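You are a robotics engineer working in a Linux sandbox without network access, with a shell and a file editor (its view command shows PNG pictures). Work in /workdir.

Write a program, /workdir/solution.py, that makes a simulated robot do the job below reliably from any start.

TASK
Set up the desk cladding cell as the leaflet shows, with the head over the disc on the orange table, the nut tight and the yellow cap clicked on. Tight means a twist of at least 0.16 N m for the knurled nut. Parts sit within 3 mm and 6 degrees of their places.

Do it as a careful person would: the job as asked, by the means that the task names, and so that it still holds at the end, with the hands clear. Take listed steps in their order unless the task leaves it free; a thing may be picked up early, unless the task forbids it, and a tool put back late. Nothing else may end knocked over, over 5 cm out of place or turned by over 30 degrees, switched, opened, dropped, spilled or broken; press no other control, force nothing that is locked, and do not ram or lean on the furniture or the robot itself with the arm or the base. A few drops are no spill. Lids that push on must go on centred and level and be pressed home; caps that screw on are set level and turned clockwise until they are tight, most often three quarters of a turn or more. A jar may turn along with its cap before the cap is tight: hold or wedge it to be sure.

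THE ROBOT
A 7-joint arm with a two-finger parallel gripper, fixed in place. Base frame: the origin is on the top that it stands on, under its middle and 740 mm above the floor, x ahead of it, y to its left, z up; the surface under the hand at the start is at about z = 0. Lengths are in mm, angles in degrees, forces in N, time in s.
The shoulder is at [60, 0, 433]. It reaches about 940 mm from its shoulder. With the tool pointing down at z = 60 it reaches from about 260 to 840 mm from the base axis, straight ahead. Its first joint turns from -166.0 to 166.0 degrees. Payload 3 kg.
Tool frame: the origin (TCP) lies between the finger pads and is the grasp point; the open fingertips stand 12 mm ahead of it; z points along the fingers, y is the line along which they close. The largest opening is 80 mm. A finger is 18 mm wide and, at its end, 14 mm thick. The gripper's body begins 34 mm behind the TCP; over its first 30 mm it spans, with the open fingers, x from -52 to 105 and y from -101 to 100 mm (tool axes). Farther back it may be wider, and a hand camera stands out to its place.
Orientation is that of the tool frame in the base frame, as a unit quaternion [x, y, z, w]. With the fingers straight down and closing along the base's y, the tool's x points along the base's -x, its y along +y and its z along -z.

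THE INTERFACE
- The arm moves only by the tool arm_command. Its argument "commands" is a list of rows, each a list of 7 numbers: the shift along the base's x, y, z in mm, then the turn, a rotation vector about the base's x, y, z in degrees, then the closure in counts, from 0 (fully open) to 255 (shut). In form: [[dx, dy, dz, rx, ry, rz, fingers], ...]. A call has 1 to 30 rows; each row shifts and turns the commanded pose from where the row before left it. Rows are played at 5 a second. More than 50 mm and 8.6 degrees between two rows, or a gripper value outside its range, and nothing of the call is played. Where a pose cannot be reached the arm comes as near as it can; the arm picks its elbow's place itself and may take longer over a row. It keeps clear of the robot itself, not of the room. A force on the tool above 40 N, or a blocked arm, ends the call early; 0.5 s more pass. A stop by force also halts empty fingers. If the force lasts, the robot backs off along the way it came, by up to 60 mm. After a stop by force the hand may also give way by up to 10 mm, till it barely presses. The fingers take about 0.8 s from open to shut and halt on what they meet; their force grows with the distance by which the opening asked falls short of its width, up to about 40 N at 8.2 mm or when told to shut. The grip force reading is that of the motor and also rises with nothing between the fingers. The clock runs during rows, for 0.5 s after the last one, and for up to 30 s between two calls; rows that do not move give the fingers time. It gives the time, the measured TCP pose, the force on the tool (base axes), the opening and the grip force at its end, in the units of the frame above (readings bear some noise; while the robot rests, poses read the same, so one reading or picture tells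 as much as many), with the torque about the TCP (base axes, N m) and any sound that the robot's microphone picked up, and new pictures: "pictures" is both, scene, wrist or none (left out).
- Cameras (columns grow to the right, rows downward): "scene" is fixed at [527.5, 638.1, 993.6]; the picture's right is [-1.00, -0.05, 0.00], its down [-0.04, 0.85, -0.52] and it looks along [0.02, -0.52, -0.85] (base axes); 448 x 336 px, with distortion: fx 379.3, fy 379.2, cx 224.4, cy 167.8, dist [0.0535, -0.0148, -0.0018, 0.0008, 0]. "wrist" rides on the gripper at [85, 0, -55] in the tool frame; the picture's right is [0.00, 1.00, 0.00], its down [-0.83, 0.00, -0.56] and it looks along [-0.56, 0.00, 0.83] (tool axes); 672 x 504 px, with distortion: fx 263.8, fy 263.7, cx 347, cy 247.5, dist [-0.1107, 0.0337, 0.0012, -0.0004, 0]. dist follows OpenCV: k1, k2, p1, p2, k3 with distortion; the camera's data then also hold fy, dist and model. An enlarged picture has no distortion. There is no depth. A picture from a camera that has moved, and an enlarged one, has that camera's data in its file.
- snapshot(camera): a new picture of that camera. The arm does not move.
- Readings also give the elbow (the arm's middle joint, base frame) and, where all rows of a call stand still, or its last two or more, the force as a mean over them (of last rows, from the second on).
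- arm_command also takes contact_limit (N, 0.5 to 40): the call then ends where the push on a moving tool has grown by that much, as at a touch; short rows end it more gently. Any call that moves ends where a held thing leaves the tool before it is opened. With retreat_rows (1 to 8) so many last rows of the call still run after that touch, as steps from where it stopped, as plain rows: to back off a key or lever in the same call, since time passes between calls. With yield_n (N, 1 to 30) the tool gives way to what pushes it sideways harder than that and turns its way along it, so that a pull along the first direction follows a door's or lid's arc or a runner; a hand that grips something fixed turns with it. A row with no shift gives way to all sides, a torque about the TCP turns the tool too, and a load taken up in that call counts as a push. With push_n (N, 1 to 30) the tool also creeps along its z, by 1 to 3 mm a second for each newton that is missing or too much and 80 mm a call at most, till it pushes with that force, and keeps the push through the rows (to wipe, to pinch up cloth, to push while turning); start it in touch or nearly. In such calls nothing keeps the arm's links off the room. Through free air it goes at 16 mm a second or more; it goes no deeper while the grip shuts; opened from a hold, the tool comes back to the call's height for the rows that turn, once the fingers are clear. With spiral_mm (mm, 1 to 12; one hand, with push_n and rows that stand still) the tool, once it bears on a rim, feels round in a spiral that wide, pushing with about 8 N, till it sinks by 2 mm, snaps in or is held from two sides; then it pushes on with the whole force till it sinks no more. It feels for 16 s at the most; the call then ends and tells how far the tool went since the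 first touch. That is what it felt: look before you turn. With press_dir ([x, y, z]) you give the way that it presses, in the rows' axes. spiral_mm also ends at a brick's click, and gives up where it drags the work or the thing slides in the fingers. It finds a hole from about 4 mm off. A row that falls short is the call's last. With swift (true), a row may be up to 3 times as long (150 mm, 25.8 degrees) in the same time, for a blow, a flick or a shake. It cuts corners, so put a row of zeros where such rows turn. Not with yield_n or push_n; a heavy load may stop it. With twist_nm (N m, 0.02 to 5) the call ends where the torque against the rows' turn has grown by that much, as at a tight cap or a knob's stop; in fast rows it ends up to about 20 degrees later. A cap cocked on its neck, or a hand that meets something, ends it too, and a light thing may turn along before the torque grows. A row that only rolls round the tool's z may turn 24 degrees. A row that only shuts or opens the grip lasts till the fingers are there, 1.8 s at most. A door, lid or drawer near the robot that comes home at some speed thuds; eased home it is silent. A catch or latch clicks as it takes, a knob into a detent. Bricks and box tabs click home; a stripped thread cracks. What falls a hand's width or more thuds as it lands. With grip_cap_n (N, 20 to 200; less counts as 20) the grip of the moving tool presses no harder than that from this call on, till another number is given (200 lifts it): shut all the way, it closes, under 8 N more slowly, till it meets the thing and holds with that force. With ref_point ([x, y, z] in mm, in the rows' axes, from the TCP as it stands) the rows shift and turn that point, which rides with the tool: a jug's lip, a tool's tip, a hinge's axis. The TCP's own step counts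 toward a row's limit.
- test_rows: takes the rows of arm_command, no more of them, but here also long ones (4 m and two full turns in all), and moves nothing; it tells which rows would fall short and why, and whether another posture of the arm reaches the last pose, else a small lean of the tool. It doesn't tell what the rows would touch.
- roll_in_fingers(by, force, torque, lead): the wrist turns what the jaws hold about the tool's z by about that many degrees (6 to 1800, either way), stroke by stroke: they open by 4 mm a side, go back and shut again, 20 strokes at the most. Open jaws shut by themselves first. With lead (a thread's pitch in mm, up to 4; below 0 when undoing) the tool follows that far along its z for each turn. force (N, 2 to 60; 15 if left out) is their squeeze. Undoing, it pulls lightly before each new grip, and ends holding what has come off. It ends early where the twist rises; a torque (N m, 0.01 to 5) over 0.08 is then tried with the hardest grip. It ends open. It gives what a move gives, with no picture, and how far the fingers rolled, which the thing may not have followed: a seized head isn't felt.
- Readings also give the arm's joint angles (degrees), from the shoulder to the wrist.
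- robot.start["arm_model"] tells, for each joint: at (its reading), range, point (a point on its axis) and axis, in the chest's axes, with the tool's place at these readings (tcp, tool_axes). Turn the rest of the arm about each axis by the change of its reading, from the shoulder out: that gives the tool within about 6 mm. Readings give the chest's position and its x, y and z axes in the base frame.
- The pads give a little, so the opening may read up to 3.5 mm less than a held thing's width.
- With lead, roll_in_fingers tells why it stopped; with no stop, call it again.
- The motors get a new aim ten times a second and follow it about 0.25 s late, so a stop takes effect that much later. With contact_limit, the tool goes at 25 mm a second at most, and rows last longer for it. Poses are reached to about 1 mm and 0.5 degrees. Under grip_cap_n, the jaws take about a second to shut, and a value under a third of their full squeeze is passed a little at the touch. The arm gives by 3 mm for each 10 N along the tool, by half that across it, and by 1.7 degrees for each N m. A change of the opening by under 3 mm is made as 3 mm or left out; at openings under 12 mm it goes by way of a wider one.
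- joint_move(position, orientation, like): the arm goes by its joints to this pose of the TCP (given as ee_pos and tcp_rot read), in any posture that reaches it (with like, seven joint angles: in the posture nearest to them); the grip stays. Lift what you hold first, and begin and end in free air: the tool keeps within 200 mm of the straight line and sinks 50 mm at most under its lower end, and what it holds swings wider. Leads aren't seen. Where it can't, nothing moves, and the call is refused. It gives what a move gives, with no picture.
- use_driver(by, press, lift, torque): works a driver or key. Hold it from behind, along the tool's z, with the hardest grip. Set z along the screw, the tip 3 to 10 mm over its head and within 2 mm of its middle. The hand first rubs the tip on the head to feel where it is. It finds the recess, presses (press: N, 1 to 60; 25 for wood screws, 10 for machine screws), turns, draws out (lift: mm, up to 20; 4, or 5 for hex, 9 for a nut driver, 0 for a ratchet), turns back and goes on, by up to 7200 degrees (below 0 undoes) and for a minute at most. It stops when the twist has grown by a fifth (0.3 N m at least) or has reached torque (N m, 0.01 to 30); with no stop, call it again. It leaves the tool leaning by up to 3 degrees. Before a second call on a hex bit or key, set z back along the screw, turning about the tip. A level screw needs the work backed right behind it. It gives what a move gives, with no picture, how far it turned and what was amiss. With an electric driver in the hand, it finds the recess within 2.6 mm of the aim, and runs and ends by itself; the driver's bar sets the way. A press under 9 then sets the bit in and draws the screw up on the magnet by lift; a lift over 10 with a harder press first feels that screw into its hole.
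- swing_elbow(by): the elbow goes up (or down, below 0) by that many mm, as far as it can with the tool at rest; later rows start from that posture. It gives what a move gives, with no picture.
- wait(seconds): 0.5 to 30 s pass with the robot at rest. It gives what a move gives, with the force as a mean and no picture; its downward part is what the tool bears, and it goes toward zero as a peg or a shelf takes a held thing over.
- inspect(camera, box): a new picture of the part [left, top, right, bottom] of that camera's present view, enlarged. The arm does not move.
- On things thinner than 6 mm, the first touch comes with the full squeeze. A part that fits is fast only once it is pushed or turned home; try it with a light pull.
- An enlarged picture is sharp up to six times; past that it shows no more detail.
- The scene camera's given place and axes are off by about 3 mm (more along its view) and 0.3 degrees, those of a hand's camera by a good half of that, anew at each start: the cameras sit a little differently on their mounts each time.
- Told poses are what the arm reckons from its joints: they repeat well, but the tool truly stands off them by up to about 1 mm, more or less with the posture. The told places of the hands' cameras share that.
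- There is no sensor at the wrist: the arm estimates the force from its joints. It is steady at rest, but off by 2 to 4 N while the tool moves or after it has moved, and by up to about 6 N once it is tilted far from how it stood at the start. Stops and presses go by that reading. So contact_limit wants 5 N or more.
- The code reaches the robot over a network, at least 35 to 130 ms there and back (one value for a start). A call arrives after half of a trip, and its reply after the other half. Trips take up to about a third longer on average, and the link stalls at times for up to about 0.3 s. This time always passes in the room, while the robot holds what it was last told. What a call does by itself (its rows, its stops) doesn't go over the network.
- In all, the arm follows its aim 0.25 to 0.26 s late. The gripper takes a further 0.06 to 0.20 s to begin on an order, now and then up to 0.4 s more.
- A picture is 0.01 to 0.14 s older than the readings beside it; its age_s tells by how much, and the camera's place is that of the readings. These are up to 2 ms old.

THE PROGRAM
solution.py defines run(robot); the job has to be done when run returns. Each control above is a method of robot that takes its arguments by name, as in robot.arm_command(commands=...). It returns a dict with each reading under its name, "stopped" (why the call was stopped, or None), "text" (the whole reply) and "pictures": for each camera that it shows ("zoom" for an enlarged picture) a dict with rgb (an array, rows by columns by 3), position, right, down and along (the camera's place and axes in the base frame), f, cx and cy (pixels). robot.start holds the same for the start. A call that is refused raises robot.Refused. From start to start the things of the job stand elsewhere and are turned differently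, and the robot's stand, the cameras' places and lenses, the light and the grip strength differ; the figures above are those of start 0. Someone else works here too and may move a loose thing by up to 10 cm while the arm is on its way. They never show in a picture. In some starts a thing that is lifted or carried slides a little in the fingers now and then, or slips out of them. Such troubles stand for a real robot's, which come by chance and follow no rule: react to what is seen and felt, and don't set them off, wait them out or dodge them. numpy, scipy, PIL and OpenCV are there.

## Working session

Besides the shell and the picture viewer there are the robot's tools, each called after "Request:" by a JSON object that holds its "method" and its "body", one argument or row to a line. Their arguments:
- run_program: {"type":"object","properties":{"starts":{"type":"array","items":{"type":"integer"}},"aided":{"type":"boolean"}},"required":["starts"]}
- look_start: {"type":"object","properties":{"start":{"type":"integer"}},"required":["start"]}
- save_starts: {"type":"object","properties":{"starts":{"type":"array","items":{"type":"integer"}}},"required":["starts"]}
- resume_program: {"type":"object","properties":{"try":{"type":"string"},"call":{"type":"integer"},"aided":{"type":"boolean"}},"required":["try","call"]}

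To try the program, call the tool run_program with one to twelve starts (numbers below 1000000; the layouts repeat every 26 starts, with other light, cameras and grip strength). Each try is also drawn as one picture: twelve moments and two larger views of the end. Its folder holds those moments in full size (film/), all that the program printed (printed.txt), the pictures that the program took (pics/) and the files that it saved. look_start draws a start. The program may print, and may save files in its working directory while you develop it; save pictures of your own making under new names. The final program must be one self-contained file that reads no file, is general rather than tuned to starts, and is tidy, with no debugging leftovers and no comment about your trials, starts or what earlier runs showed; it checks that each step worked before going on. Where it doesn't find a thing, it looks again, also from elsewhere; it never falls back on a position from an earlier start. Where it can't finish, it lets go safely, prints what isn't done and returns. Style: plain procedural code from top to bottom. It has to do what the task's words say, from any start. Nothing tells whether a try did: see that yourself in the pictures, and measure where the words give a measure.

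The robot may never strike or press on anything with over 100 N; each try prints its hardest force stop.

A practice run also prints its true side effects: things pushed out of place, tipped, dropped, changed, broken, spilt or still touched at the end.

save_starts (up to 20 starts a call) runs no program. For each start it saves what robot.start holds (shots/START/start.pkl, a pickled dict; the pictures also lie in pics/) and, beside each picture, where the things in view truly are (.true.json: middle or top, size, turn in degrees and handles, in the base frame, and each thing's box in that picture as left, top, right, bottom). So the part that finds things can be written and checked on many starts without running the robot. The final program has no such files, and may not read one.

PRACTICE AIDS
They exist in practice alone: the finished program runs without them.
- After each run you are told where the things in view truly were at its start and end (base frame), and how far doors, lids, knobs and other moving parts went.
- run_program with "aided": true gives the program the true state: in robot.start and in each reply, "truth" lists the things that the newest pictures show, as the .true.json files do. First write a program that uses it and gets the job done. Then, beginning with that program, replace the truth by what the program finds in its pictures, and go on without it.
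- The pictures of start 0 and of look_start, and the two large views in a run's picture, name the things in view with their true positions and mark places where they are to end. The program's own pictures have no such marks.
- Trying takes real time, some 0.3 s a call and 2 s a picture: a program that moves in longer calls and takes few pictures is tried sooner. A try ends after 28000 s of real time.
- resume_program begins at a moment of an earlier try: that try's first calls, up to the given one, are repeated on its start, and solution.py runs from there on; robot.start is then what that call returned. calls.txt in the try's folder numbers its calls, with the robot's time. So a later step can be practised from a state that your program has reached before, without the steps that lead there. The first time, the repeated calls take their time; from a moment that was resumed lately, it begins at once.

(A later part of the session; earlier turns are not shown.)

```bash
cd /workdir && ls && wc -l src/*
```

```text
build.py
build.sh
cellpar.pkl
cellpar2.pkl
dimfit.py
e1.py
e2.py
e3.py
e4.py
e5.py
ed.py
fake.py
fit2.py
fitcell.py
flt.py
geo.py
kin.py
lg.py
mkthings.py
mont.py
off.py
pics
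res.py
runs
shots
sol.py
solution.py
src
st.py
start0
t1.py
t10.py
t11.py
t12.py
t13.py
t14.py
t15.py
t16.py
t17.py
t18.py
t19.py
t2.py
t20.py
t21.py
t22.py
t23.py
t24.py
t25.py
t26.py
t27.py
t28.py
t29.py
t3.py
t30.py
t31.py
t32.py
t33.py
t34.py
t35.py
t36.py
t37.py
t38.py
t39.py
t4.py
t40.py
t41.py
t42.py
t43.py
t44.py
t45.py
t46.py
t47.py
t48.py
t49.py
t5.py
t50.py
t51.py
t52.py
t53.py
t54.py
t55.py
t56.py
t57.py
t58.py
t59.py
t6.py
t60.py
t61.py
t62.py
t63.py
t7.py
t8.py
t9.py
tmp
tri.py
vw.py
vw2.py
xlib.py
    48 src/05_debug.py
   203 src/10_geometry.py
   134 src/20_things.py
   314 src/30_arm.py
   101 src/40_pictures.py
   378 src/50_fitting.py
   229 src/60_planning.py
   328 src/70_handling.py
   244 src/80_job.py
  1979 total
```

```bash
cd /workdir && cat src/70_handling.py
```

```text
# ---------------------------------------------------------------- measuring close up

def mismatch(name, T, other):
    """How far apart a part's middle is in two poses, and by how much it is turned."""
    centre = middle(SHAPES[name])
    return np.linalg.norm(apply(T, centre) - apply(other, centre)), np.linalg.norm(rotation_between(alike(name, T, other), other))


def sits_on(name, seat):
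    """Whether a part is in a seat. It can't be too deep, so that much of the measure is left out."""
    place = seat_pose(seat)
    shift, tilt = mismatch(name, lifted(S.things[name], np.clip((place - S.things[name])[2, 3], 0, 3)), place)
    log("seated", name, shift, tilt, dbg_true(name, S.things[name]))  #DBG
    return shift < (2.5 if name in SHEETS else 3) and tilt < (1.6 if name in PANELS else 4)


def update(name, T):
    """Notes a thing's pose. What is fixed to it or sits on it goes along."""
    change, group = T @ np.linalg.inv(S.things[name]), list(FIXED) if name in FIXED else [name]
    for other, seat in S.seated.items():
        group += [other] * (seat.host in group)
    for other in group:
        S.things[other] = change @ S.things[other]


def levelled(T, centre):
    """The pose set upright by a turn about a point."""
    return pose(centre, swing(T[:3, 2], Z)) @ pose(-centre) @ T


def forget(name):
    S.things.pop(name, None)
    S.seated.pop(name, None)


def measure_host(seat, views):
    """Refines the pose of the thing that a seat is on."""
    guesses, lean = [S.things[seat.host]], 1
    if seat.host in FIXED:
        near, frame = np.arange(-5, 6), pose(apply(S.cell, middle(SHAPES[seat.host])))
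        guesses, lean = [S.cell] + scan(seat.host, S.cell, views, frame, [near, near, 0, 0, 0, (-0.6, 0, 0.6)]), 0.3
    results = [fit(seat.host, guess, views, [4, 4, 0.7, lean, lean, 2], 2 if k else 4) for k, guess in enumerate(guesses)]
    result = max(results, key=lambda other: other.share + 0.015 * (other is results[0]))
    log("host", seat.host, "share", result.share, "moved", (result.T @ seat.at)[:3, 3] - seat_pose(seat)[:3, 3], rotation_between(S.things[seat.host], result.T))  #DBG
    if result.share > 0.3:
        update(seat.host, levelled(result.T, apply(result.T @ seat.at, Z * seat.depth)))


def measure_held(views):
    """Refines how the held part sits in the fingers, where it may have slid and turned."""
    name, before, tool = S.held, S.in_hand, views[0].tool

    def refined(guess):
        return fit(name, guess, views, [2, 0.3, 1.5, 0.3, 0.8 if name in SHEETS else 2, 0.3], 3, tool[:3, :3], 0.05)

    results = [refined(tool @ before)]
    if name in SHEETS or min(results[0].share, results[0].newest) < 0.55:
        leans = np.arange(-20, 21) * min(60 / radius(SHAPES[name]), 1.5)
        spans = np.arange(-7.5, 8, 1.5), 0, np.arange(-7.5, 23, 1.5), 0, leans, 0
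        results += map(refined, scan(name, tool @ before, views, tool @ pose(PAD * Z), spans))
    result = max(results, key=lambda other: other.share + 0.08 * (other is results[0]))
    S.in_hand = pose(X * GLINT.get(name, 0)) @ np.linalg.inv(tool) @ result.T
    log("held", name, "share", result.share, len(results), "moved", apply(S.in_hand, middle(SHAPES[name])) - apply(before, middle(SHAPES[name])), rotation_between(before, S.in_hand), "first", results[0].share, results[0].newest, dbg_true(name, result.T))  #DBG
    views[0].in_front[name] = SHAPES[name], result.T
    if max(mismatch(name, S.in_hand, before)) > 4:
        raise Trouble(f"the {name} has slid in the fingers")


def right_way_round(name, view):
    """Upends the noted pose of a part if the end that the view shows is not the one that it was taken for."""
    mark, T = f"mark of {name}", S.things[name]
    for marked, plain in ((T, upended(name, T)), (upended(name, T), T)) if name in MARKS else ():
        centre = apply(marked, middle(SHAPES[mark]))
        facing = angle(centre - apply(marked, middle(SHAPES[name])), view.T[:3, 3] - centre) < 65
        if facing and len(edges_in_view(view, mark, marked)[0]) > 35:
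            share = fit(mark, marked, [view], [0.3] * 6, 1.5).share
            log("mark", name, share, marked is T)  #DBG
            S.things[name] = marked if share > 0.25 else plain


def measure_part(name, views):
    """Adds a close view of a part and refines its pose; a part that is not there is forgotten."""
    before = S.things[name]
    views.append(close_up(outline(name, before), 12))
    edge_on = name in SHEETS and abs(before[2, 1]) < 0.3
    doubt = [0.15, 3, 0.1, 1.5, 0.03, 1] if edge_on else [5, 5, 1.5, 1.5, 1.5, 3]
    result = fit(name, before, views, doubt, 5, before[:3, :3] if edge_on else np.eye(3))
    if name == "nut":
        result = max(result, fit(name, upended(name, before), views, doubt, 5), key=lambda other: other.share)
    if not edge_on:
        cocked = fit(name, result.T, views, [5, 5, 3, 5, 5, 3], 5)
        log("   cocked", round(float(cocked.share - result.share), 2), rotation_between(result.T, cocked.T))  #DBG
        result = cocked if cocked.share > result.share + 0.04 else result
    if result.newest < 0.45 and not edge_on:
        results = [fit(name, lifted(before, rise), views[-1:], [10, 10, 5, 3, 3, 8], 12) for rise in (0, 6, -6)]
        result = max(result, *results, key=lambda other: other.newest)
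    log("part", name, "share", result.share, result.newest, "moved", apply(result.T, middle(SHAPES[name])) - apply(before, middle(SHAPES[name])), rotation_between(before, result.T))  #DBG
    if result.newest < (0.2 if name in SHEETS else 0.35):
        forget(name)
        raise Trouble(f"the {name} is not where it was")
    S.things[name] = result.T
    right_way_round(name, views[-1])


# ---------------------------------------------------------------- taking and putting

def come_over(tool, joints):
    travel(tool, inverse(tool[None], joints[None])[0][0], height_map())


def feel_down(tool, force):
    """Goes slowly to a pose till something pushes back."""
    return play(steps_between(S.aim, tool, 1.5), contact_limit=force)


def take(move):
    name, planned = move.name, S.things[move.name]

    def tool(height):
        return lifted(S.things[name] @ move.source.stance @ move.hold, height)

    askew = 25 * abs(tool(0)[2, 1])
    set_jaws(move.width + JAW_ROOM + askew)
    come_over(tool(70), move.source.joints)
    views = []
    for height in 30, 0:
        measure_part(name, views)
        if max(mismatch(name, S.things[name], planned)) > 5:
            raise Trouble(f"the {name} lies a little differently")
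        goal = tool(max(height, min((planned - S.things[name])[2, 3], 2)))
        play(steps_between(S.aim, goal, 25), contact_limit=9)
        if max(off_by(goal)) > 2.5:
            raise Trouble(f"something is in the way of the fingers at the {name}")
    if name in SHEETS and move.width > 10:
        feel_down(tool(-6), 7)
    set_jaws(0)
    log("grip", name, move.width, S.opening, S.force)  #DBG
    if not -4.5 < S.opening - move.width < 2 + askew or S.opening < 1.5:
        set_jaws(move.width + JAW_ROOM + askew)
        forget(name)
        raise Trouble(f"the fingers did not get hold of the {name}")
    miss = np.linalg.inv(S.tool) @ tool(0)
    S.in_hand = nudge(np.append(miss[:3, 3], rotation_between(pose(), miss)) * [1, 0, 1, 0, 1, 0]) @ np.linalg.inv(move.hold)
    S.held, S.held_width, S.grasp = name, min(S.opening, move.width), move.grasp
    S.seated.pop(name, None)
    line(lifted(S.aim, move.source.seat.depth + 20), stride=12)


def let_go():
    S.things[S.held], S.held = S.tool @ S.in_hand, None
    set_jaws(S.held_width + JAW_ROOM + 1)
    play(steps_between(S.aim, lifted(S.aim, 60), 15))
    S.aim = S.tool


def line_up(end):
    """Measures the held part and its seat from two heights, and steers the part down to just over the seat's mouth."""
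    def stand(height):
        return lifted(seat_pose(end.seat) @ end.stance, end.seat.depth + height)

    come_over(stand(50) @ np.linalg.inv(S.in_hand), end.joints)
    views, trim = [], np.zeros(3)
    for height in 12, 8:
        both = np.concatenate([outline(S.held, S.tool @ S.in_hand), outline(S.held, stand(0))])
        views.append(close_up(both, 22))
        from_afar = close_up(both, 12, "scene")
        if end.seat.host:
            measure_host(end.seat, views)
            register([from_afar], end.seat.host, 1.5)
        measure_held([views[-1], from_afar])
        line(stand(height) @ np.linalg.inv(S.in_hand), stride=12, contact_limit=9)
    for before, height in (8, 5), (5, 2.5):
        trim += (stand(before) - S.tool @ S.in_hand)[:3, 3] * [0.8, 0.8, 0]
        line(pose(trim) @ stand(height) @ np.linalg.inv(S.in_hand))
    log("   steer", (stand(2.5) - S.tool @ S.in_hand)[:3, 3], trim)  #DBG
    return trim + (stand(2.5) - S.tool @ S.in_hand)[:3, 3] * [0.8, 0.8, 0]


def corner_first(end, trim):
    """Dips one lower corner of a sheet into its slot, slides it to the slot's end, and lets the other corner in."""
    ground, points, ways = height_map(), np.concatenate([skin(HAND, 7), skin(fingers(S.opening), 3)]), []
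    for tilt, side in product((5, 3.5, 2), (1, -1)):
        stages = (-4, 2.5 + 1.5 * tilt, tilt), (-4, 0, tilt), (3.5, 0, tilt), (3.5, max(-10, end.drop - end.seat.depth), tilt / 4)
        stands = np.array([pose([side * along, 0, end.seat.depth + rise], turn(Y, side * lean)) for along, rise, lean in stages])
        tools = pose(trim) @ seat_pose(end.seat) @ stands @ end.stance @ np.linalg.inv(S.in_hand)
        if inverse(tools, np.tile(S.joints, (len(tools), 1)))[1].all():
            ways.append((min(headroom(ground.tight, tools, points).min(), 3) + tilt / 3
                         + np.clip(headroom(ground.wide, tools, points).min(), 0, 8) / 20, tools))
    log("   corner", [round(float(way[0]), 1) for way in ways])  #DBG
    if ways:
        tools = max(ways, key=lambda way: way[0])[1]
        line(tools[0], stride=8)
        for first, last in zip(tools, tools[1:]):
            feel_down(last @ np.linalg.inv(first) @ S.aim, 8)


def lower(end):
    """Lowers the held part into its seat, and feels for the hole if it catches on the rim."""
    trim, sheet = line_up(end), S.held in SHEETS
    goal = lifted(seat_pose(end.seat) @ end.stance, end.drop + LAST_BIT.get(S.held, 0) * (end.seat is SEATS[S.held]))
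    if end.drop:
        goal = lifted(goal, np.clip(4 - headroom(height_map().tight, goal[None] @ np.linalg.inv(S.in_hand), skin(HAND, 7))[0], 0, 2.5))

    def caught():
        log("short", (S.tool @ S.in_hand - goal)[:3, 3], S.force)  #DBG
        allowed = 0.56 * (end.seat.depth - end.drop) if sheet else max(min(end.seat.depth - 4.5, 4.5), end.drop)
        return end.seat.host and (S.tool @ S.in_hand - goal)[2, 3] > allowed

    if sheet and end.seat.at[2, 2] > 0.9:
        corner_first(end, trim)
    bottom = pose(trim - Z * (2 if end.drop == 0 else 0)) @ goal @ np.linalg.inv(S.in_hand)
    feel_down(bottom, 7)
    if caught():
        feel_down(bottom, 10)
    for _ in range(2):
        if caught() and not sheet:
            play([np.zeros(6)] * 5, push_n=10, spiral_mm=3, press_dir=[0, 0, -1])
    check_arrival(S.tool, {"stopped": None})
    if caught():
        raise Trouble(f"the {S.held} does not go in")


def ease_off():
    """Takes back the part of the last move that only pressed."""
    give = (S.tool - S.aim)[:3, 3]
    play(steps_between(S.aim, pose([*give[:2] * (S.held in SHEETS), max(give[2], 0)]) @ S.aim, 5))


def roll(degrees, torque):
    reply = note(S.robot.roll_in_fingers(by=degrees, force=30, torque=torque, lead=1.25))
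    S.aim, S.closure = S.tool, closure_for(S.opening)
    return reply["stopped"]


def tighten_nut():
    """Turns the nut down till the twist is past what makes it tight, and then a little harder if the grip allows."""
    for _ in range(6):
        stop = roll(1800, 0.21)
        if stop:
            break
    tight = "torque asked for" in str(stop)
    if tight:
        roll(90, 0.3)
    return tight


def click_cap():
    """Presses harder step by step, as the arm gives about 3 mm for 10 N, till the cap is heard to snap on."""
    for _ in range(8):
        if "snap" in S.heard or (S.tool - S.aim)[2, 3] > 9 or play([[0, 0, -1, 0, 0, 0]] * 2)["stopped"]:
            break
    return "snap" in S.heard


def look_at_seat(name, seat):
    """Looks from a little way off whether a part is in a seat or on its rim, and tells how well the best pose fits."""
    place, sheet = seat_pose(seat), name in SHEETS
    look_down(place[:3, 3], max(place[2, 3] + 250, 380), height_map(), place[:3, 1] if sheet else None)
    views = [close_up(outline(name, place), 25, camera) for camera in ("wrist", "scene")]
    if sheet:
        measure_host(seat, views[:1])
    register(views[1:], seat.host, 1.5)
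    place, heights = seat_pose(seat), np.arange(0, seat.depth + 3, 2)
    if sheet:
        spans = np.arange(-14, 15, 2), 0, heights, np.arange(-8, 8.1, 1), np.arange(-6, 6.1, 1), 0
    else:
        spans = np.arange(-6, 7, 1.5), np.arange(-6, 7, 1.5), heights, 0, 0, 0
    foot = levelled(place, apply(place, middle(SHAPES[name])))
    foot[2, 3] = outline(name, place)[:, 2].min()
    results = [fit(name, guess, views, [3, 3, 2, 1.5, 1.5, 1.5], 3) for guess in [place] + scan(name, place, views, foot, spans)]
    best = max(results, key=lambda result: result.share + 0.02 * (result is results[0]))
    log("at seat", name, seat.host, [round(float(r.share), 2) for r in results], apply(np.linalg.inv(seat_pose(seat)) @ best.T, middle(SHAPES[name])) - middle(SHAPES[name]), rotation_between(pose(), np.linalg.inv(seat_pose(seat)) @ best.T))  #DBG
    if best.share > 0.45 and (name in PANELS or colour_fits(name, best.T, views[:1])):
        S.things[name] = best.T
        right_way_round(name, views[0])
    else:
        forget(name)


def put(end):
    name, seat, fasten = S.held, end.seat, {"nut": tighten_nut, "cap": click_cap}.get(S.held)
    S.heard = ""
    lower(end)
    if fasten and seat.host:
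        if not fasten():
            raise Trouble(f"the {name} does not get fast")
        S.seated[name] = seat
    ease_off()
    if name in TOWARD_POST and seat.host:
        twist = rotation_between(seat_pose(SEATS["arm"]), S.things["arm"])[2]
        play([[*TOWARD_POST[name] * unit(S.cell[:3, :2] @ [1, twist]), 0, 0, 0]])
    let_go()
    S.things[name] = alike(name, seat_pose(seat), S.things[name])
    if name in SHEETS and seat.host:
        look_at_seat(name, seat)
    elif name not in S.seated:
        measure_part(name, [])
    if seat.host:
        if name not in S.things or not sits_on(name, seat):
            if name in LOOSE:
                forget(name)
            raise Trouble(f"the {name} does not sit right")
        S.seated[name] = seat


def push(name):
    flat = name in SHEETS and abs(S.things[name][2, 1]) > 0.88
    stroke = flat and plan_drag(name) or plan_push(name)
    if not stroke:
        forget(name)
        raise Trouble(f"there is no way to take the {name}")
    set_jaws(stroke.opening)
    come_over(lifted(stroke.start, 70), stroke.joints)
    before = S.things[name]
    measure_part(name, [])
    start, end = pose((S.things[name] - before)[:3, 3] * [1, 1, 0]) @ np.array([stroke.start, stroke.end])
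    forget(name)
    if stroke.drags:
        line(lifted(start, 15), contact_limit=9)
        feel_down(lifted(start, -10), 6)
        play(steps_between(start, end, 10), push_n=6, press_dir=[0, 0, -1])
    else:
        line(start, contact_limit=9)
        line(end, contact_limit=12)
        line(pose(8 * unit((start - end)[:3, 3])) @ S.aim)
    line(lifted(S.aim, 70))
```

```bash
cd /workdir && cat src/80_job.py src/60_planning.py
```

```text
# ---------------------------------------------------------------- looking round

DESK_MIDDLE, DESK_SPREAD = (-20, 190, 0), 432


def look_for_cell():
    ground = height_map(floor=270)
    spots = [patch_of("cell", view, 44, 2500) for view in S.cameras.values()] + [np.array([550, y, 0]) for y in (0, 300, -300)]
    for spot in spots:
        if spot is not None:
            look_down(spot, 480, ground)
            found = find_cell(make_view(S.robot.snapshot(camera="wrist")["pictures"]["wrist"], "wrist"))
            if found:
                return levelled(found.T, found.T[:3, 3])
    raise Trouble("the cell is nowhere to be seen")


def calibrate_camera():
    """Looks at the cell from four sides; that tells how the camera sits on the hand, and where the cell is."""
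    ground, cell = height_map(), S.things["cell"]
    outward, choices = unit(cell[:2, 3] - S.shoulder[:2]), np.array(list(product((0, 25, 50, -40), range(0, 360, 15))))
    tools = np.array([pose([*cell[:2, 3] + shift * outward, 300], turn(Z, yaw) @ DOWN) for shift, yaw in choices])
    joints, effort = postures(tools, ground)
    first = np.argmin(effort + 3 * np.abs(joints[:, 6] + np.pi) + np.abs(choices[:, 0]) / 30)
    travel(tools[first], joints[first], ground)
    views = []
    for quarter in range(4):
        if quarter:
            by_joints(S.aim @ pose(rotation=turn(Z, 90)), S.joints + np.eye(7)[6] * np.pi / 2)
        views.append(close_up(outline("cell", cell)))
    result = fit("cell", cell, views, [20, 20, 0.3, 0.3, 0.3, 5], 12, mount_doubt=2.5)
    log("calibration", result.share, result.mount_error, (S.mount @ nudge(result.mount_error))[:3, 3])  #DBG
    S.mount_error = result.mount_error
    S.cell = levelled(lifted(result.T, -result.T[2, 3]), result.T[:3, 3] * [1, 1, 0])
    update("cell", S.cell)


def tour_of_desk():
    """Takes the hand's camera over each part of the desk in turn."""
    ground = height_map(floor=100)
    for x, y in (80, -20), (80, 200), (80, 420), (-170, 420), (-170, 200), (-170, -20):
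        look_down(apply(S.things["cell"], [x, y, 0]), 480, ground)
        yield overview()


def repeat_tour():
    """New views from the same poses as on the first tour."""
    set_jaws(80)
    for view in S.tour:
        travel(view.tool, view.joints, height_map(floor=100))
        yield overview()


def look_closer(name, spot):
    """Looks at a spot from above and from two sides, and notes the part if it is there."""
    outward, views = unit((spot - S.shoulder) * [1, 1, 0]), []
    with suppress(Trouble):
        for face in None, outward, np.cross(Z, outward):
            look_down(spot, max(380, spot[2] + 250), height_map(floor=100), face)
            views.append(close_up(spot + [0 * Z, 140 * Z], 110) if name == "guard" else close_up(spot[None], 80))
    if len(views) < 2:
        return
    if name == "guard":
        found = [search_guard(views, spot) for _ in range(4)]
    else:
        found = [*search(name, views, spot, 70), *search_askew(name, views, spot)]
    found = [result for result in found if result.share > 0.46 and not clashes(name, result.T)]
    log("closer", name, spot, "views", DBG.views, len(views), [(round(float(r.share), 2), round(r.surplus)) for r in found])  #DBG
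    if found:
        best = max(found, key=lambda result: result.surplus).T
        if name == "guard" and outline(name, best)[:, 2].max() < 7:
            best = resting(name, swing(best[:3, 1] * np.sign(best[2, 1]), Z) @ best[:3, :3], apply(best, middle(SHAPES[name])))
        afloat = headroom(height_map().wide, best[None], skin(SHAPES[name], 4))[0]
        S.things[name] = lifted(best, -min(outline(name, best)[:, 2].min(), max(afloat, 0)))
        right_way_round(name, views[0])
        log("found", name, apply(S.things[name], middle(SHAPES[name])), dbg_true(name, S.things[name]))  #DBG


def find_parts(views, spot, spread, earlier=()):
    """Checks the loose parts against the views, and searches round a spot for those that are not in their places."""
    for name in LOOSE:
        if name in S.things and name not in S.seated:
            result = fit(name, S.things[name], views, [3, 3, 0.5, 0.5, 0.5, 3], 4, slack=0.7)
            log("   check", name, result.share, result.surplus)  #DBG
            if result.share < 0.35 and result.surplus < -10:
                forget(name)
    doubtful = {}
    for name in "arm", "body", "nozzle", "cap", "nut", "lens", "disc", "block", "collar":
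        guesses = [] if name in S.things else search(name, views, spot, spread)
        log("guess", name, apply(guesses[0].T, middle(SHAPES[name])), guesses[0].share, guesses[0].surplus, dbg_true(name, guesses[0].T)) if guesses else 0  #DBG
        if guesses and is_plain(guesses[0]) and len(views) > 1:
            S.things[name] = guesses[0].T
        elif name not in S.things:
            doubtful[name] = [apply(guess.T, middle(SHAPES[name])) for guess in guesses[:3]]
    for name, spots in doubtful.items():
        spots = (novelties(views, earlier, spot, spread)[:3] if earlier else []) + spots
        for k, place in enumerate(spots):
            if name not in S.things and all(np.linalg.norm(place - tried) > 30 for tried in spots[:k]):
                look_closer(name, place)


def survey():
    cell = look_for_cell()
    S.things.update({name: cell for name in FIXED}, leaflet=cell @ pose([170, 320, 0], turn(Y, 27)))
    for name, seat in zip(["guard"] + PANELS, IN_RACK):
        S.things[name], S.seated[name] = seat_pose(seat), seat
    calibrate_camera()
    S.tour, from_afar = zip(*[(view, close_up(outline("cell", S.things["cell"]), 25, "scene")) for view in tour_of_desk()])
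    from_afar = sorted(from_afar, key=lambda view: len(edges_in_view(view, "plate", S.things["plate"])[0]))[-2:]
    for doubt in 7, 3:
        register(from_afar, "plate", doubt)
    S.cameras["scene"].T = from_afar[0].T
    del S.things["leaflet"]
    S.things["leaflet"] = find_leaflet(S.tour)
    find_parts(S.tour, apply(S.things["cell"], DESK_MIDDLE), DESK_SPREAD)
    dump("things", S.things)  #DBG


def look_near_hand(name):
    """Looks for a part in and on those of its seats that are near the hand."""
    spot = S.tool[:3, 3]
    for seat in [SEATS[name]] + (IN_RACK if name in SHEETS else [IN_TUBE] * (name == "nozzle")):
        near = seat.host in S.things and np.linalg.norm((seat_pose(seat)[:3, 3] - spot)[:2]) < 90
        if near and name not in S.things and not any(other is seat for other in S.seated.values()):
            look_at_seat(name, seat)
            if name in S.things and sits_on(name, seat) and name not in LAST_BIT:
                S.seated[name] = seat
            elif name in LOOSE:
                forget(name)
                look_closer(name, apply(seat_pose(seat), middle(SHAPES[name])))


def look_again(name):
    """Finds a part anew: at its seat, on the desk, wherever something has changed since the first tour, and farther out."""
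    spots = apply(S.things["cell"], list(product((-220, 0, 220), range(-440, 700, 220), [0])))
    spots = sorted(spots, key=lambda spot: np.linalg.norm(spot - S.tool[:3, 3]))
    look_near_hand(name)
    if name in LOOSE and name not in S.things:
        find_parts(list(repeat_tour()), apply(S.things["cell"], DESK_MIDDLE), DESK_SPREAD, S.tour)
    for spot in spots:
        if name not in PANELS and name not in S.things and abs(np.linalg.norm((spot - S.shoulder)[:2]) - 530) < 330:
            with suppress(Trouble):
                look_down(spot, 450, height_map(floor=100))
                if name in LOOSE:
                    find_parts([overview()], spot, 220)
                elif (gold := patch_of(name, uncovered(overview(), FIXED + SHEETS), 25, 1200)) is not None:
                    look_closer(name, gold)
    if name not in S.things:
        raise Trouble(f"the {name} is nowhere to be seen")


# ---------------------------------------------------------------- the job

def back_off():
    """After a mishap: takes the hand up, and notes whether it is empty, or else how the part sits in it now."""
    play(steps_between(S.tool, lifted(S.tool, np.clip(330 - S.tool[2, 3], 0, 80)), 15))
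    if S.held and (S.closure < 255 or S.opening < max(1.5, S.held_width - 12)):
        forget(S.held)
        S.held = None
    if S.held:
        S.held_width = min(S.held_width, S.opening)
        with suppress(Trouble):
            measure_held([close_up(outline(S.held, S.tool @ S.in_hand), 30, camera) for camera in ("wrist", "scene")])


def set_aside(name):
    bring(name, stopovers(name, height_map([name]))[0], False)


def make_way(name, seat):
    """Takes away a neighbour that keeps the hand from a part, or else pushes the part into the open."""
    for other in LOOSE:
        near = other in S.things and np.linalg.norm((S.things[other] - S.things[name])[:3, 3]) < 170
        if near and other != name and other not in S.seated and plan(name, seat, without=[other]):
            return set_aside(other)
    push(name)


def bring(name, seat, may_clear=True):
    """Brings a part to a seat, by way of stopovers if need be, and tries again after mishaps."""
    doubts = np.zeros(len(grasps(name)[0]))
    for _ in range(12):
        if name not in S.things:
            look_again(name)
        if S.seated.get(name) is seat:
            return
        move = plan(name, seat, doubts)
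        if S.held and not move:
            break
        try:
            if not move:
                make_way(name, seat) if may_clear else push(name)
                continue
            if not S.held:
                take(move)
            put(move.target)
            if move.target.seat is seat:
                return
        except Trouble as trouble:
            log("TROUBLE", trouble)  #DBG
            back_off()
            if move and name in S.things:
                doubts[move.grasp] += 2.5
    raise Trouble(f"the {name} could not be put in its place")


def withdraw():
    """Sets down what is still held, and takes the hand up, clear of everything."""
    if S.held:
        with suppress(Trouble):
            set_aside(S.held)
    with suppress(Trouble):
        if S.held:
            feel_down(lifted(S.aim, -S.aim[2, 3]), 7)
            let_go()
    with suppress(Trouble):
        look_down(S.things.get("cell", S.tool)[:3, 3], 480, height_map())


def run(robot):
    begin(robot)
    try:
        survey()
        for name in LOOSE + PANELS[:2]:
            if name == "arm":
                for other in filter(hemmed_in_later, LOOSE[4:]):
                    with suppress(Trouble):
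                        set_aside(other)
            bring(name, SEATS[name])
        with suppress(Trouble):
            bring("guard", IN_RACK[1])
        if S.held:
            raise Trouble("the guard can't be put down")
        for name in "panel 3", "guard":
            bring(name, SEATS[name])
    except (Trouble, ValueError, robot.Refused) as trouble:
        log(__import__("traceback").format_exc())  #DBG
        print("Gave up:", trouble)
    withdraw()
    dbg_final()  #DBG
    left = [name for name in SEATS if S.seated.get(name) is not SEATS[name]]
    print("Not done: " + ", ".join(left) if left else "The cell is set up.")


# ---------------------------------------------------------------- choosing grasps

@lru_cache(None)
def grasps(name):
    """The tool poses in a part's frame that hold it, each with the jaws' width and a cost."""
    found, points = [], skin(SHAPES[name], 4)
    for lean in range(-170, 181, 10):
        R = turn(Y, lean) @ DOWN
        pads = [(pose([x, y, z], turn(Z, spin) @ R), width, cost) for x, y, z, spin, width, cost in GRIPS[name]]
        stand_off = np.sign(R[2, 2]) * (9 * np.abs(R[2]).sum() + 0.4)
        pads += [(pose([x, stand_off, 26], turn(X, 90) @ R), 52, 1 + x / 70) for x in EDGE_GRIPS.get(name, ())]
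        found += [(tool, width, cost) for pad, width, cost in pads for tool in [pad @ pose(-PAD * Z)]
                  if distance(HAND, unapply(tool, points)).min() > 4
                  and distance(SHAPES[name], apply(tool, skin(fingers(width + JAW_ROOM), 4))).min() > -0.5]
    return [np.array(column) for column in zip(*found)]


def variants(name, T):
    """The poses of a part that look the same as this one."""
    spins = np.array([0] if name == "arm" else range(0, 360, 15) if name in ROUND else [0, 180])
    if name in ROUND and abs(T[2, 2]) < 0.98:
        spins = np.degrees(np.arctan2(T[2, 1], T[2, 0])) + np.array([0, 180])
    poses = [T @ pose(rotation=turn(Z, spin)) for spin in spins]
    return np.array(poses + [upended(name, other) for other in poses if name in REVERSIBLE and T[2, 2] < 0.3])


def alike(name, T, near):
    """The variant of a part's pose that is turned most like another pose."""
    if name in ROUND:
        return pose(T[:3, 3], swing(near[:3, 2], T[:3, 2]) @ near[:3, :3])
    return min(variants(name, T), key=lambda other: np.linalg.norm(rotation_between(other, near)))


def seat_pose(seat):
    return S.things[seat.host] @ seat.at if seat.host else seat.at


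def stances(name, seat, putting):
    """The poses that a part may have in the fingers at a seat, and which of them are tipped.

    A sheet may be taken, and a little less racked, askew. A part may be put on the desk by an edge, to tip onto its face.
    """
    stands, tipped = variants(name, seat_pose(seat)), []
    if name in SHEETS and seat.host != "plate" and stands[0, 2, 2] > 0.85:
        pivot, tilts = (Z * 0, (0, -4, 4)) if seat.host else (Z * (SHAPES[name][0][4] - 9), range(-25, 26, 5))
        stands = np.concatenate([stands @ about(pivot, [0, 0, 0, tilt, 0, 0]) for tilt in tilts])
    elif putting and not seat.host and name in LOOSE:
        for T, axis in product(stands, (X, -X, Y, -Y)):
            tilted = [T @ about(middle(SHAPES[name]), [0, 0, 0, *tilt * axis]) for tilt in (45, 25, 14)]
            lowest = [outline(name, on_edge)[:, 2].min() for on_edge in tilted]
            tipped += [lifted(tilted[k], -lowest[k]) for k in (1, 2) if lowest[k - 1] < lowest[k]][:1]
    return np.array([*stands, *tipped]), np.arange(len(stands) + len(tipped)) >= len(stands)


def options_at(name, seat, ground, choice=None, putting=True):
    """For each grasp, the best way to stand at a seat with it: its cost, the part's pose, a drop, and joint angles."""
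    holds, widths, hold_costs = choice or grasps(name)
    stands, tipped = stances(name, seat, putting)
    tools = stands[:, None] @ holds
    cost, drop, joints = np.full(tools.shape[:2], np.inf), np.zeros(tools.shape[:2]), np.zeros(tools.shape[:2] + (7,))
    askew = np.abs(tools[..., 2, 1])
    usable = (tools[..., 2, 2] < (-0.995 if seat is SEATS["nut"] else -0.42)) & ((askew < 0.15) | (name in SHEETS))
    usable &= (hold_costs < ROUGH) | (seat.host is None)
    usable &= (widths > 10) | (tools[..., 2, 3] > outline(name, stands[0])[:, 2].max() - 32) | (name != "guard")
    for width in set(widths):
        chosen = usable & (widths == width)
        jaws = np.concatenate([skin(fingers(width + room), 3) for room in (1, JAW_ROOM)])
        tight, wide = (np.minimum(headroom(heights, tools[chosen], jaws), headroom(heights, tools[chosen], skin(HAND, 7)) - 3)
                       for heights in (ground.tight, ground.wide))
        drop[chosen] = np.maximum(0, 1.4 - tight)
        cost[chosen] = np.where(drop[chosen] > seat.drop, np.inf, drop[chosen] / 10 + 1.2 * (wide < tight - 3) * (wide < 1))
    lean = np.arccos(np.clip(-tools[..., 2, 2], -1, 1))
    cost += lean + 2 * lean ** 2 + 12 * askew * (name in SHEETS) + ROUGH * tipped[:, None]
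    chosen = np.isfinite(cost)
    if chosen.any():
        joints[chosen], effort = postures(tools[chosen], ground, seat.depth + 50 if seat.host else 70)
        cost[chosen] += effort
    best = cost.argmin(0), np.arange(len(holds))
    return SimpleNamespace(seat=seat, cost=cost[best], to_leave=cost[~tipped].min(0), stand=stands[best[0]], drop=drop[best],
                           joints=joints[best])


def free_spot(ground):
    """A place on the desk with room round it, at an easy distance from the robot."""
    spots = apply(S.things["cell"], np.stack(np.meshgrid(range(-240, 121, 10), range(130, 561, 10), 0), -1).reshape(-1, 3))
    room = 2 * cv2.distanceTransform((ground.bare < 1).astype(np.uint8), cv2.DIST_L2, 5)[map_index(spots)]
    reach = np.linalg.norm(spots[:, :2] - S.shoulder[:2], axis=1)
    return spots[np.argmax(np.minimum(room, 125) - 0.35 * np.maximum(np.abs(reach - 520) - 50, 0))]


def stopovers(name, ground):
    """Seats at which a part can be put down, to be taken anew."""
    slots = [seat for seat in IN_RACK * (name in SHEETS) + ON_END_IN_RACK * (name == "guard")
             if ground.tight[map_index(seat_pose(seat)[:3, 3])] < 40]
    spot = free_spot(ground)
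    rests = [ON_CONE, TIP_UP] if name == "nozzle" else [rest for rest in RESTS.get(name, []) if rest != ON_HEAD]
    turns = [turn(Z, yaw) @ turn(rest, 1) for rest in rests
             for yaw in range(0, 1 if name in ROUND and rest == UPRIGHT else 360, 45)]
    return slots + [IN_TUBE] * (name == "nozzle") + [Seat(None, resting(name, rotation, spot), 0, 0) for rotation in turns]


def overhung(name, without):
    """Whether another loose part lies on this one."""
    above = height_map([other for other in S.things if other not in LOOSE or other in (name, *without, *S.seated)])
    points = apply(S.things[name], skin(SHAPES[name], 3))
    return (above.bare[map_index(points)] > points[:, 2].max() + 2).any()


def plan(name, seat, doubts=0, without=()):
    """The first move of the cheapest way to bring a part to a seat, or None. Doubts are extra costs of its grasps."""
    ground, here = height_map((name, *without)), S.things[name]
    holds, widths, hold_costs = choice = [column.copy() for column in grasps(name)]
    if S.held:
        holds[S.grasp] = np.linalg.inv(S.in_hand)
    elif name not in S.seated and overhung(name, without):
        return None
    source = Seat(None, here, S.seated[name].depth if name in S.seated else 20, 0)
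    stops = [options_at(name, place, ground, choice, place is seat) for place in (source, seat)]
    stops[0].to_leave = np.where(np.arange(len(holds)) == S.grasp, 0, np.inf) if S.held else stops[0].cost + doubts
    stops[1].cost += doubts
    if (stops[0].to_leave + stops[1].cost + hold_costs).min() > REGRASP:
        stops += [options_at(name, place, ground, choice) for place in stopovers(name, ground)]
    moves = np.array([[first.to_leave + last.cost for last in stops] for first in stops]) + hold_costs + REGRASP
    rest_of_way = np.where(np.arange(len(stops)) == 1, 0, np.inf)
    for _ in stops:
        rest_of_way[2:] = (moves.min(2) + rest_of_way).min(1)[2:]
    total = moves[0] + rest_of_way[:, None]
    if not np.isfinite(total.min()):
        return None
    to, k = np.unravel_index(total.argmin(), total.shape)
    ends = [SimpleNamespace(seat=stop.seat, stance=np.linalg.inv(seat_pose(stop.seat)) @ stop.stand[k], drop=stop.drop[k],
                            joints=stop.joints[k]) for stop in (stops[0], stops[to])]
    log("plan", name, "to", ends[1].seat.host, "final" if to == 1 else "stopover", "cost", total.min() - REGRASP, stops[0].to_leave[k], stops[to].cost[k], "grip", apply(holds[k], PAD * Z), "leans", [round(angle(-Z, (seat_pose(e.seat) @ e.stance @ holds[k])[:3, 2])) for e in ends], "askew", [round(90 - angle(-Z, (seat_pose(e.seat) @ e.stance @ holds[k])[:3, 1])) for e in ends], "drop", ends[1].drop)  #DBG
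    return SimpleNamespace(name=name, grasp=k, hold=holds[k], width=widths[k], source=ends[0], target=ends[1])


def on_its_edge(name):
    """Whether the part is the arm and stands on a long edge. The jaws can't lay it flat from there; it has to be tipped."""
    return name == "arm" and abs(S.things[name][2, 2]) < 0.5


def corridors(name, ground):
    """The headings and lengths by which a part can be pushed over the desk, each with what that gains."""
    low, tall = (2 * cv2.distanceTransform((ground.bare < height).astype(np.uint8), cv2.DIST_L2, 5) for height in (1, 45))
    room, lengths, found = np.minimum(low, 30) + np.minimum(tall, 130) / 2, np.arange(0, 101, 5), []
    points = apply(S.things[name], skin(SHAPES[name], 5))
    for heading in range(0, 360, 5):
        way = turn(Z, heading) @ X
        moved = points + lengths[:, None, None] * way
        rubbing = (moved[..., 2] + 3 < ground.bare[map_index(moved)]).sum(1)
        merit = room[map_index(moved)].mean(1) - np.abs(np.linalg.norm(moved[:, 0, :2] - S.shoulder[:2], axis=1) - 520) / 15
        merit[14] += 2 * TIPPING * (on_its_edge(name) and abs(way @ S.things[name][:3, 2]) > 0.997)
        found += [(heading, lengths[k], merit[k] - merit[0]) for k in (8, 14, 20)
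                  if rubbing[:k + 1].max() <= rubbing[0] + 2 and merit[k] > merit[0] + 3]
    return found


def strokes_to_try(name, height, ground):
    """Ways to push a part, the simplest first: a corridor, four turns of the tool, its opening and its height."""
    plain = product(corridors(name, ground), range(0, 360, 90), [0], range(-25, 26, 5), (-0.1, 0.1), (0, 78),
                    [min(3.5, 0.35 * height)])
    strokes = np.array([(*way, *rest) for way, *rest in plain]).reshape(-1, 9)
    varied = strokes + S.chance.normal(size=strokes.shape) * [0, 0, 0, 0, 7, 10, 12, 0, 0]
    varied[:, 8] += S.chance.random(len(varied)) ** 2 * 0.6 * height
    strokes = np.concatenate([strokes, varied])
    strokes[strokes[:, 2] > TIPPING, 8] = 0.65 * height
    costs = np.abs(strokes[:, 4:]) @ [1 / 3, 1 / 5, 1 / 3, 1 / 40, 1] - strokes[:, 2] + 3 * S.chance.random(len(strokes))
    return strokes[costs.argsort()]


def plan_push(name):
    """A stroke of the fingers that pushes a part into the open, or None. A stroke that is to tip it rises as it goes."""
    ground, crowded, hand = height_map([name]), height_map(), skin(HAND, 9)
    points, centre = apply(S.things[name], skin(SHAPES[name], 5)), apply(S.things[name], middle(SHAPES[name]))
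    foot, height = points[:, 2].min(), np.ptp(points[:, 2])
    for margins, stroke in product((("tight", "wide"), ("bare", "tight")), strokes_to_try(name, height, ground)):
        heading, length, gain, spin, skew, lean, askew, opening, tip = stroke
        way, R = turn(Z, heading) @ X, turn(Z, heading + spin + skew) @ turn(Y, lean) @ turn(X, askew) @ DOWN
        jaws = skin(fingers(opening), 4)
        finger = jaws[(jaws[:, 1] * R[2, 1] <= 0) | (opening == 0)] @ R.T
        low = finger[finger[:, 2] - finger[:, 2].min() <= max(height - tip, 0)]
        front = low[low @ way > (low @ way).max() - 3].mean(0)
        rear = centre + way * (((points - centre) @ way).min() - 3)
        tools = np.tile(pose([*(rear - front)[:2], max(foot, 0) + tip - finger[:, 2].min()], R), (25, 1, 1))
        tools[:, :3, 3] += np.linspace(-4, length + 2, 25)[:, None] * (way + 0.2 * Z * (gain > TIPPING))
        checks = product(((crowded, tools[:1]), (ground, tools)), zip(margins, (jaws, hand)))
        if all(headroom(getattr(heights, margin), poses, solid).min() > 0.6 * min(tip, 3.3)
               for (heights, poses), (margin, solid) in checks):
            joints, effort = postures(tools[[0, -1]], ground, 70)
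            if effort.max() < 6 and np.abs(joints[0] - joints[1]).max() < 1:
                log("push", name, tools[0, :3, 3], tools[-1, :3, 3], margins, stroke, effort)  #DBG
                return Stroke(tools[0], tools[-1], joints[0], opening, False)


def plan_drag(name):
    """A stroke by which the shut fingertips, pressed on a fallen sheet, drag it into the open, or None."""
    ground, tips, T = height_map([name]), skin(fingers(0), 4), S.things[name]
    starts, costs = [], []
    for x, lean, yaw in product((-70, -35, 0, 35, 70), range(-30, 31, 10), range(0, 360, 15)):
        R = turn(Z, yaw) @ turn(Y, lean) @ DOWN
        lowest = tips[tips @ R[2] < (tips @ R[2]).min() + 0.1].mean(0)
        starts.append(pose(apply(T, middle(SHAPES[name]) + x * X) + 2 * Z - R @ lowest, R))
        costs.append(abs(lean) / 20 + abs(x) / 70 + S.chance.random())
    starts, hand = np.array(starts)[np.argsort(costs)], np.concatenate([skin(HAND, 9), tips - 3 * Z])
    for heading, length, _ in sorted(corridors(name, ground), key=lambda corridor: -corridor[2] * S.chance.uniform(0.6, 1)):
        shift, clear = length * turn(Z, heading) @ X, starts
        for share in np.linspace(0, 1, 11):
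            clear = clear[headroom(ground.wide, pose(share * shift) @ clear, hand) > 2] if len(clear) else clear
        if len(clear):
            (joints, effort), (later, later_effort) = (postures(tools[:40], ground, 70) for tools in (clear, pose(shift) @ clear))
            effort += later_effort + 9 * (np.abs(joints - later).max(1) > 1) + np.arange(len(effort)) / 20
            k = effort.argmin()
            if effort[k] < 7:
                log("drag", name, clear[k, :3, 3], shift, "lean", angle(-Z, clear[k, :3, 2]), effort[k])  #DBG
                return Stroke(clear[k], pose(shift) @ clear[k], joints[k], 0, True)


def hemmed_in_later(name):
    """Whether the parts that go on before this one would leave no way to take it."""
    if name not in S.things or np.linalg.norm(unapply(S.things["cell"], S.things[name][:3, 3])[:2]) > 240:
        return False
    now = dict(S.things)
    for other in LOOSE[:LOOSE.index(name)]:
        S.things[other] = seat_pose(SEATS[other])
    ground = height_map([other for other in LOOSE[LOOSE.index(name):]])
    S.things = now
    return np.isinf(options_at(name, Seat(None, now[name], 20, 0), ground, putting=False).cost).all()
```

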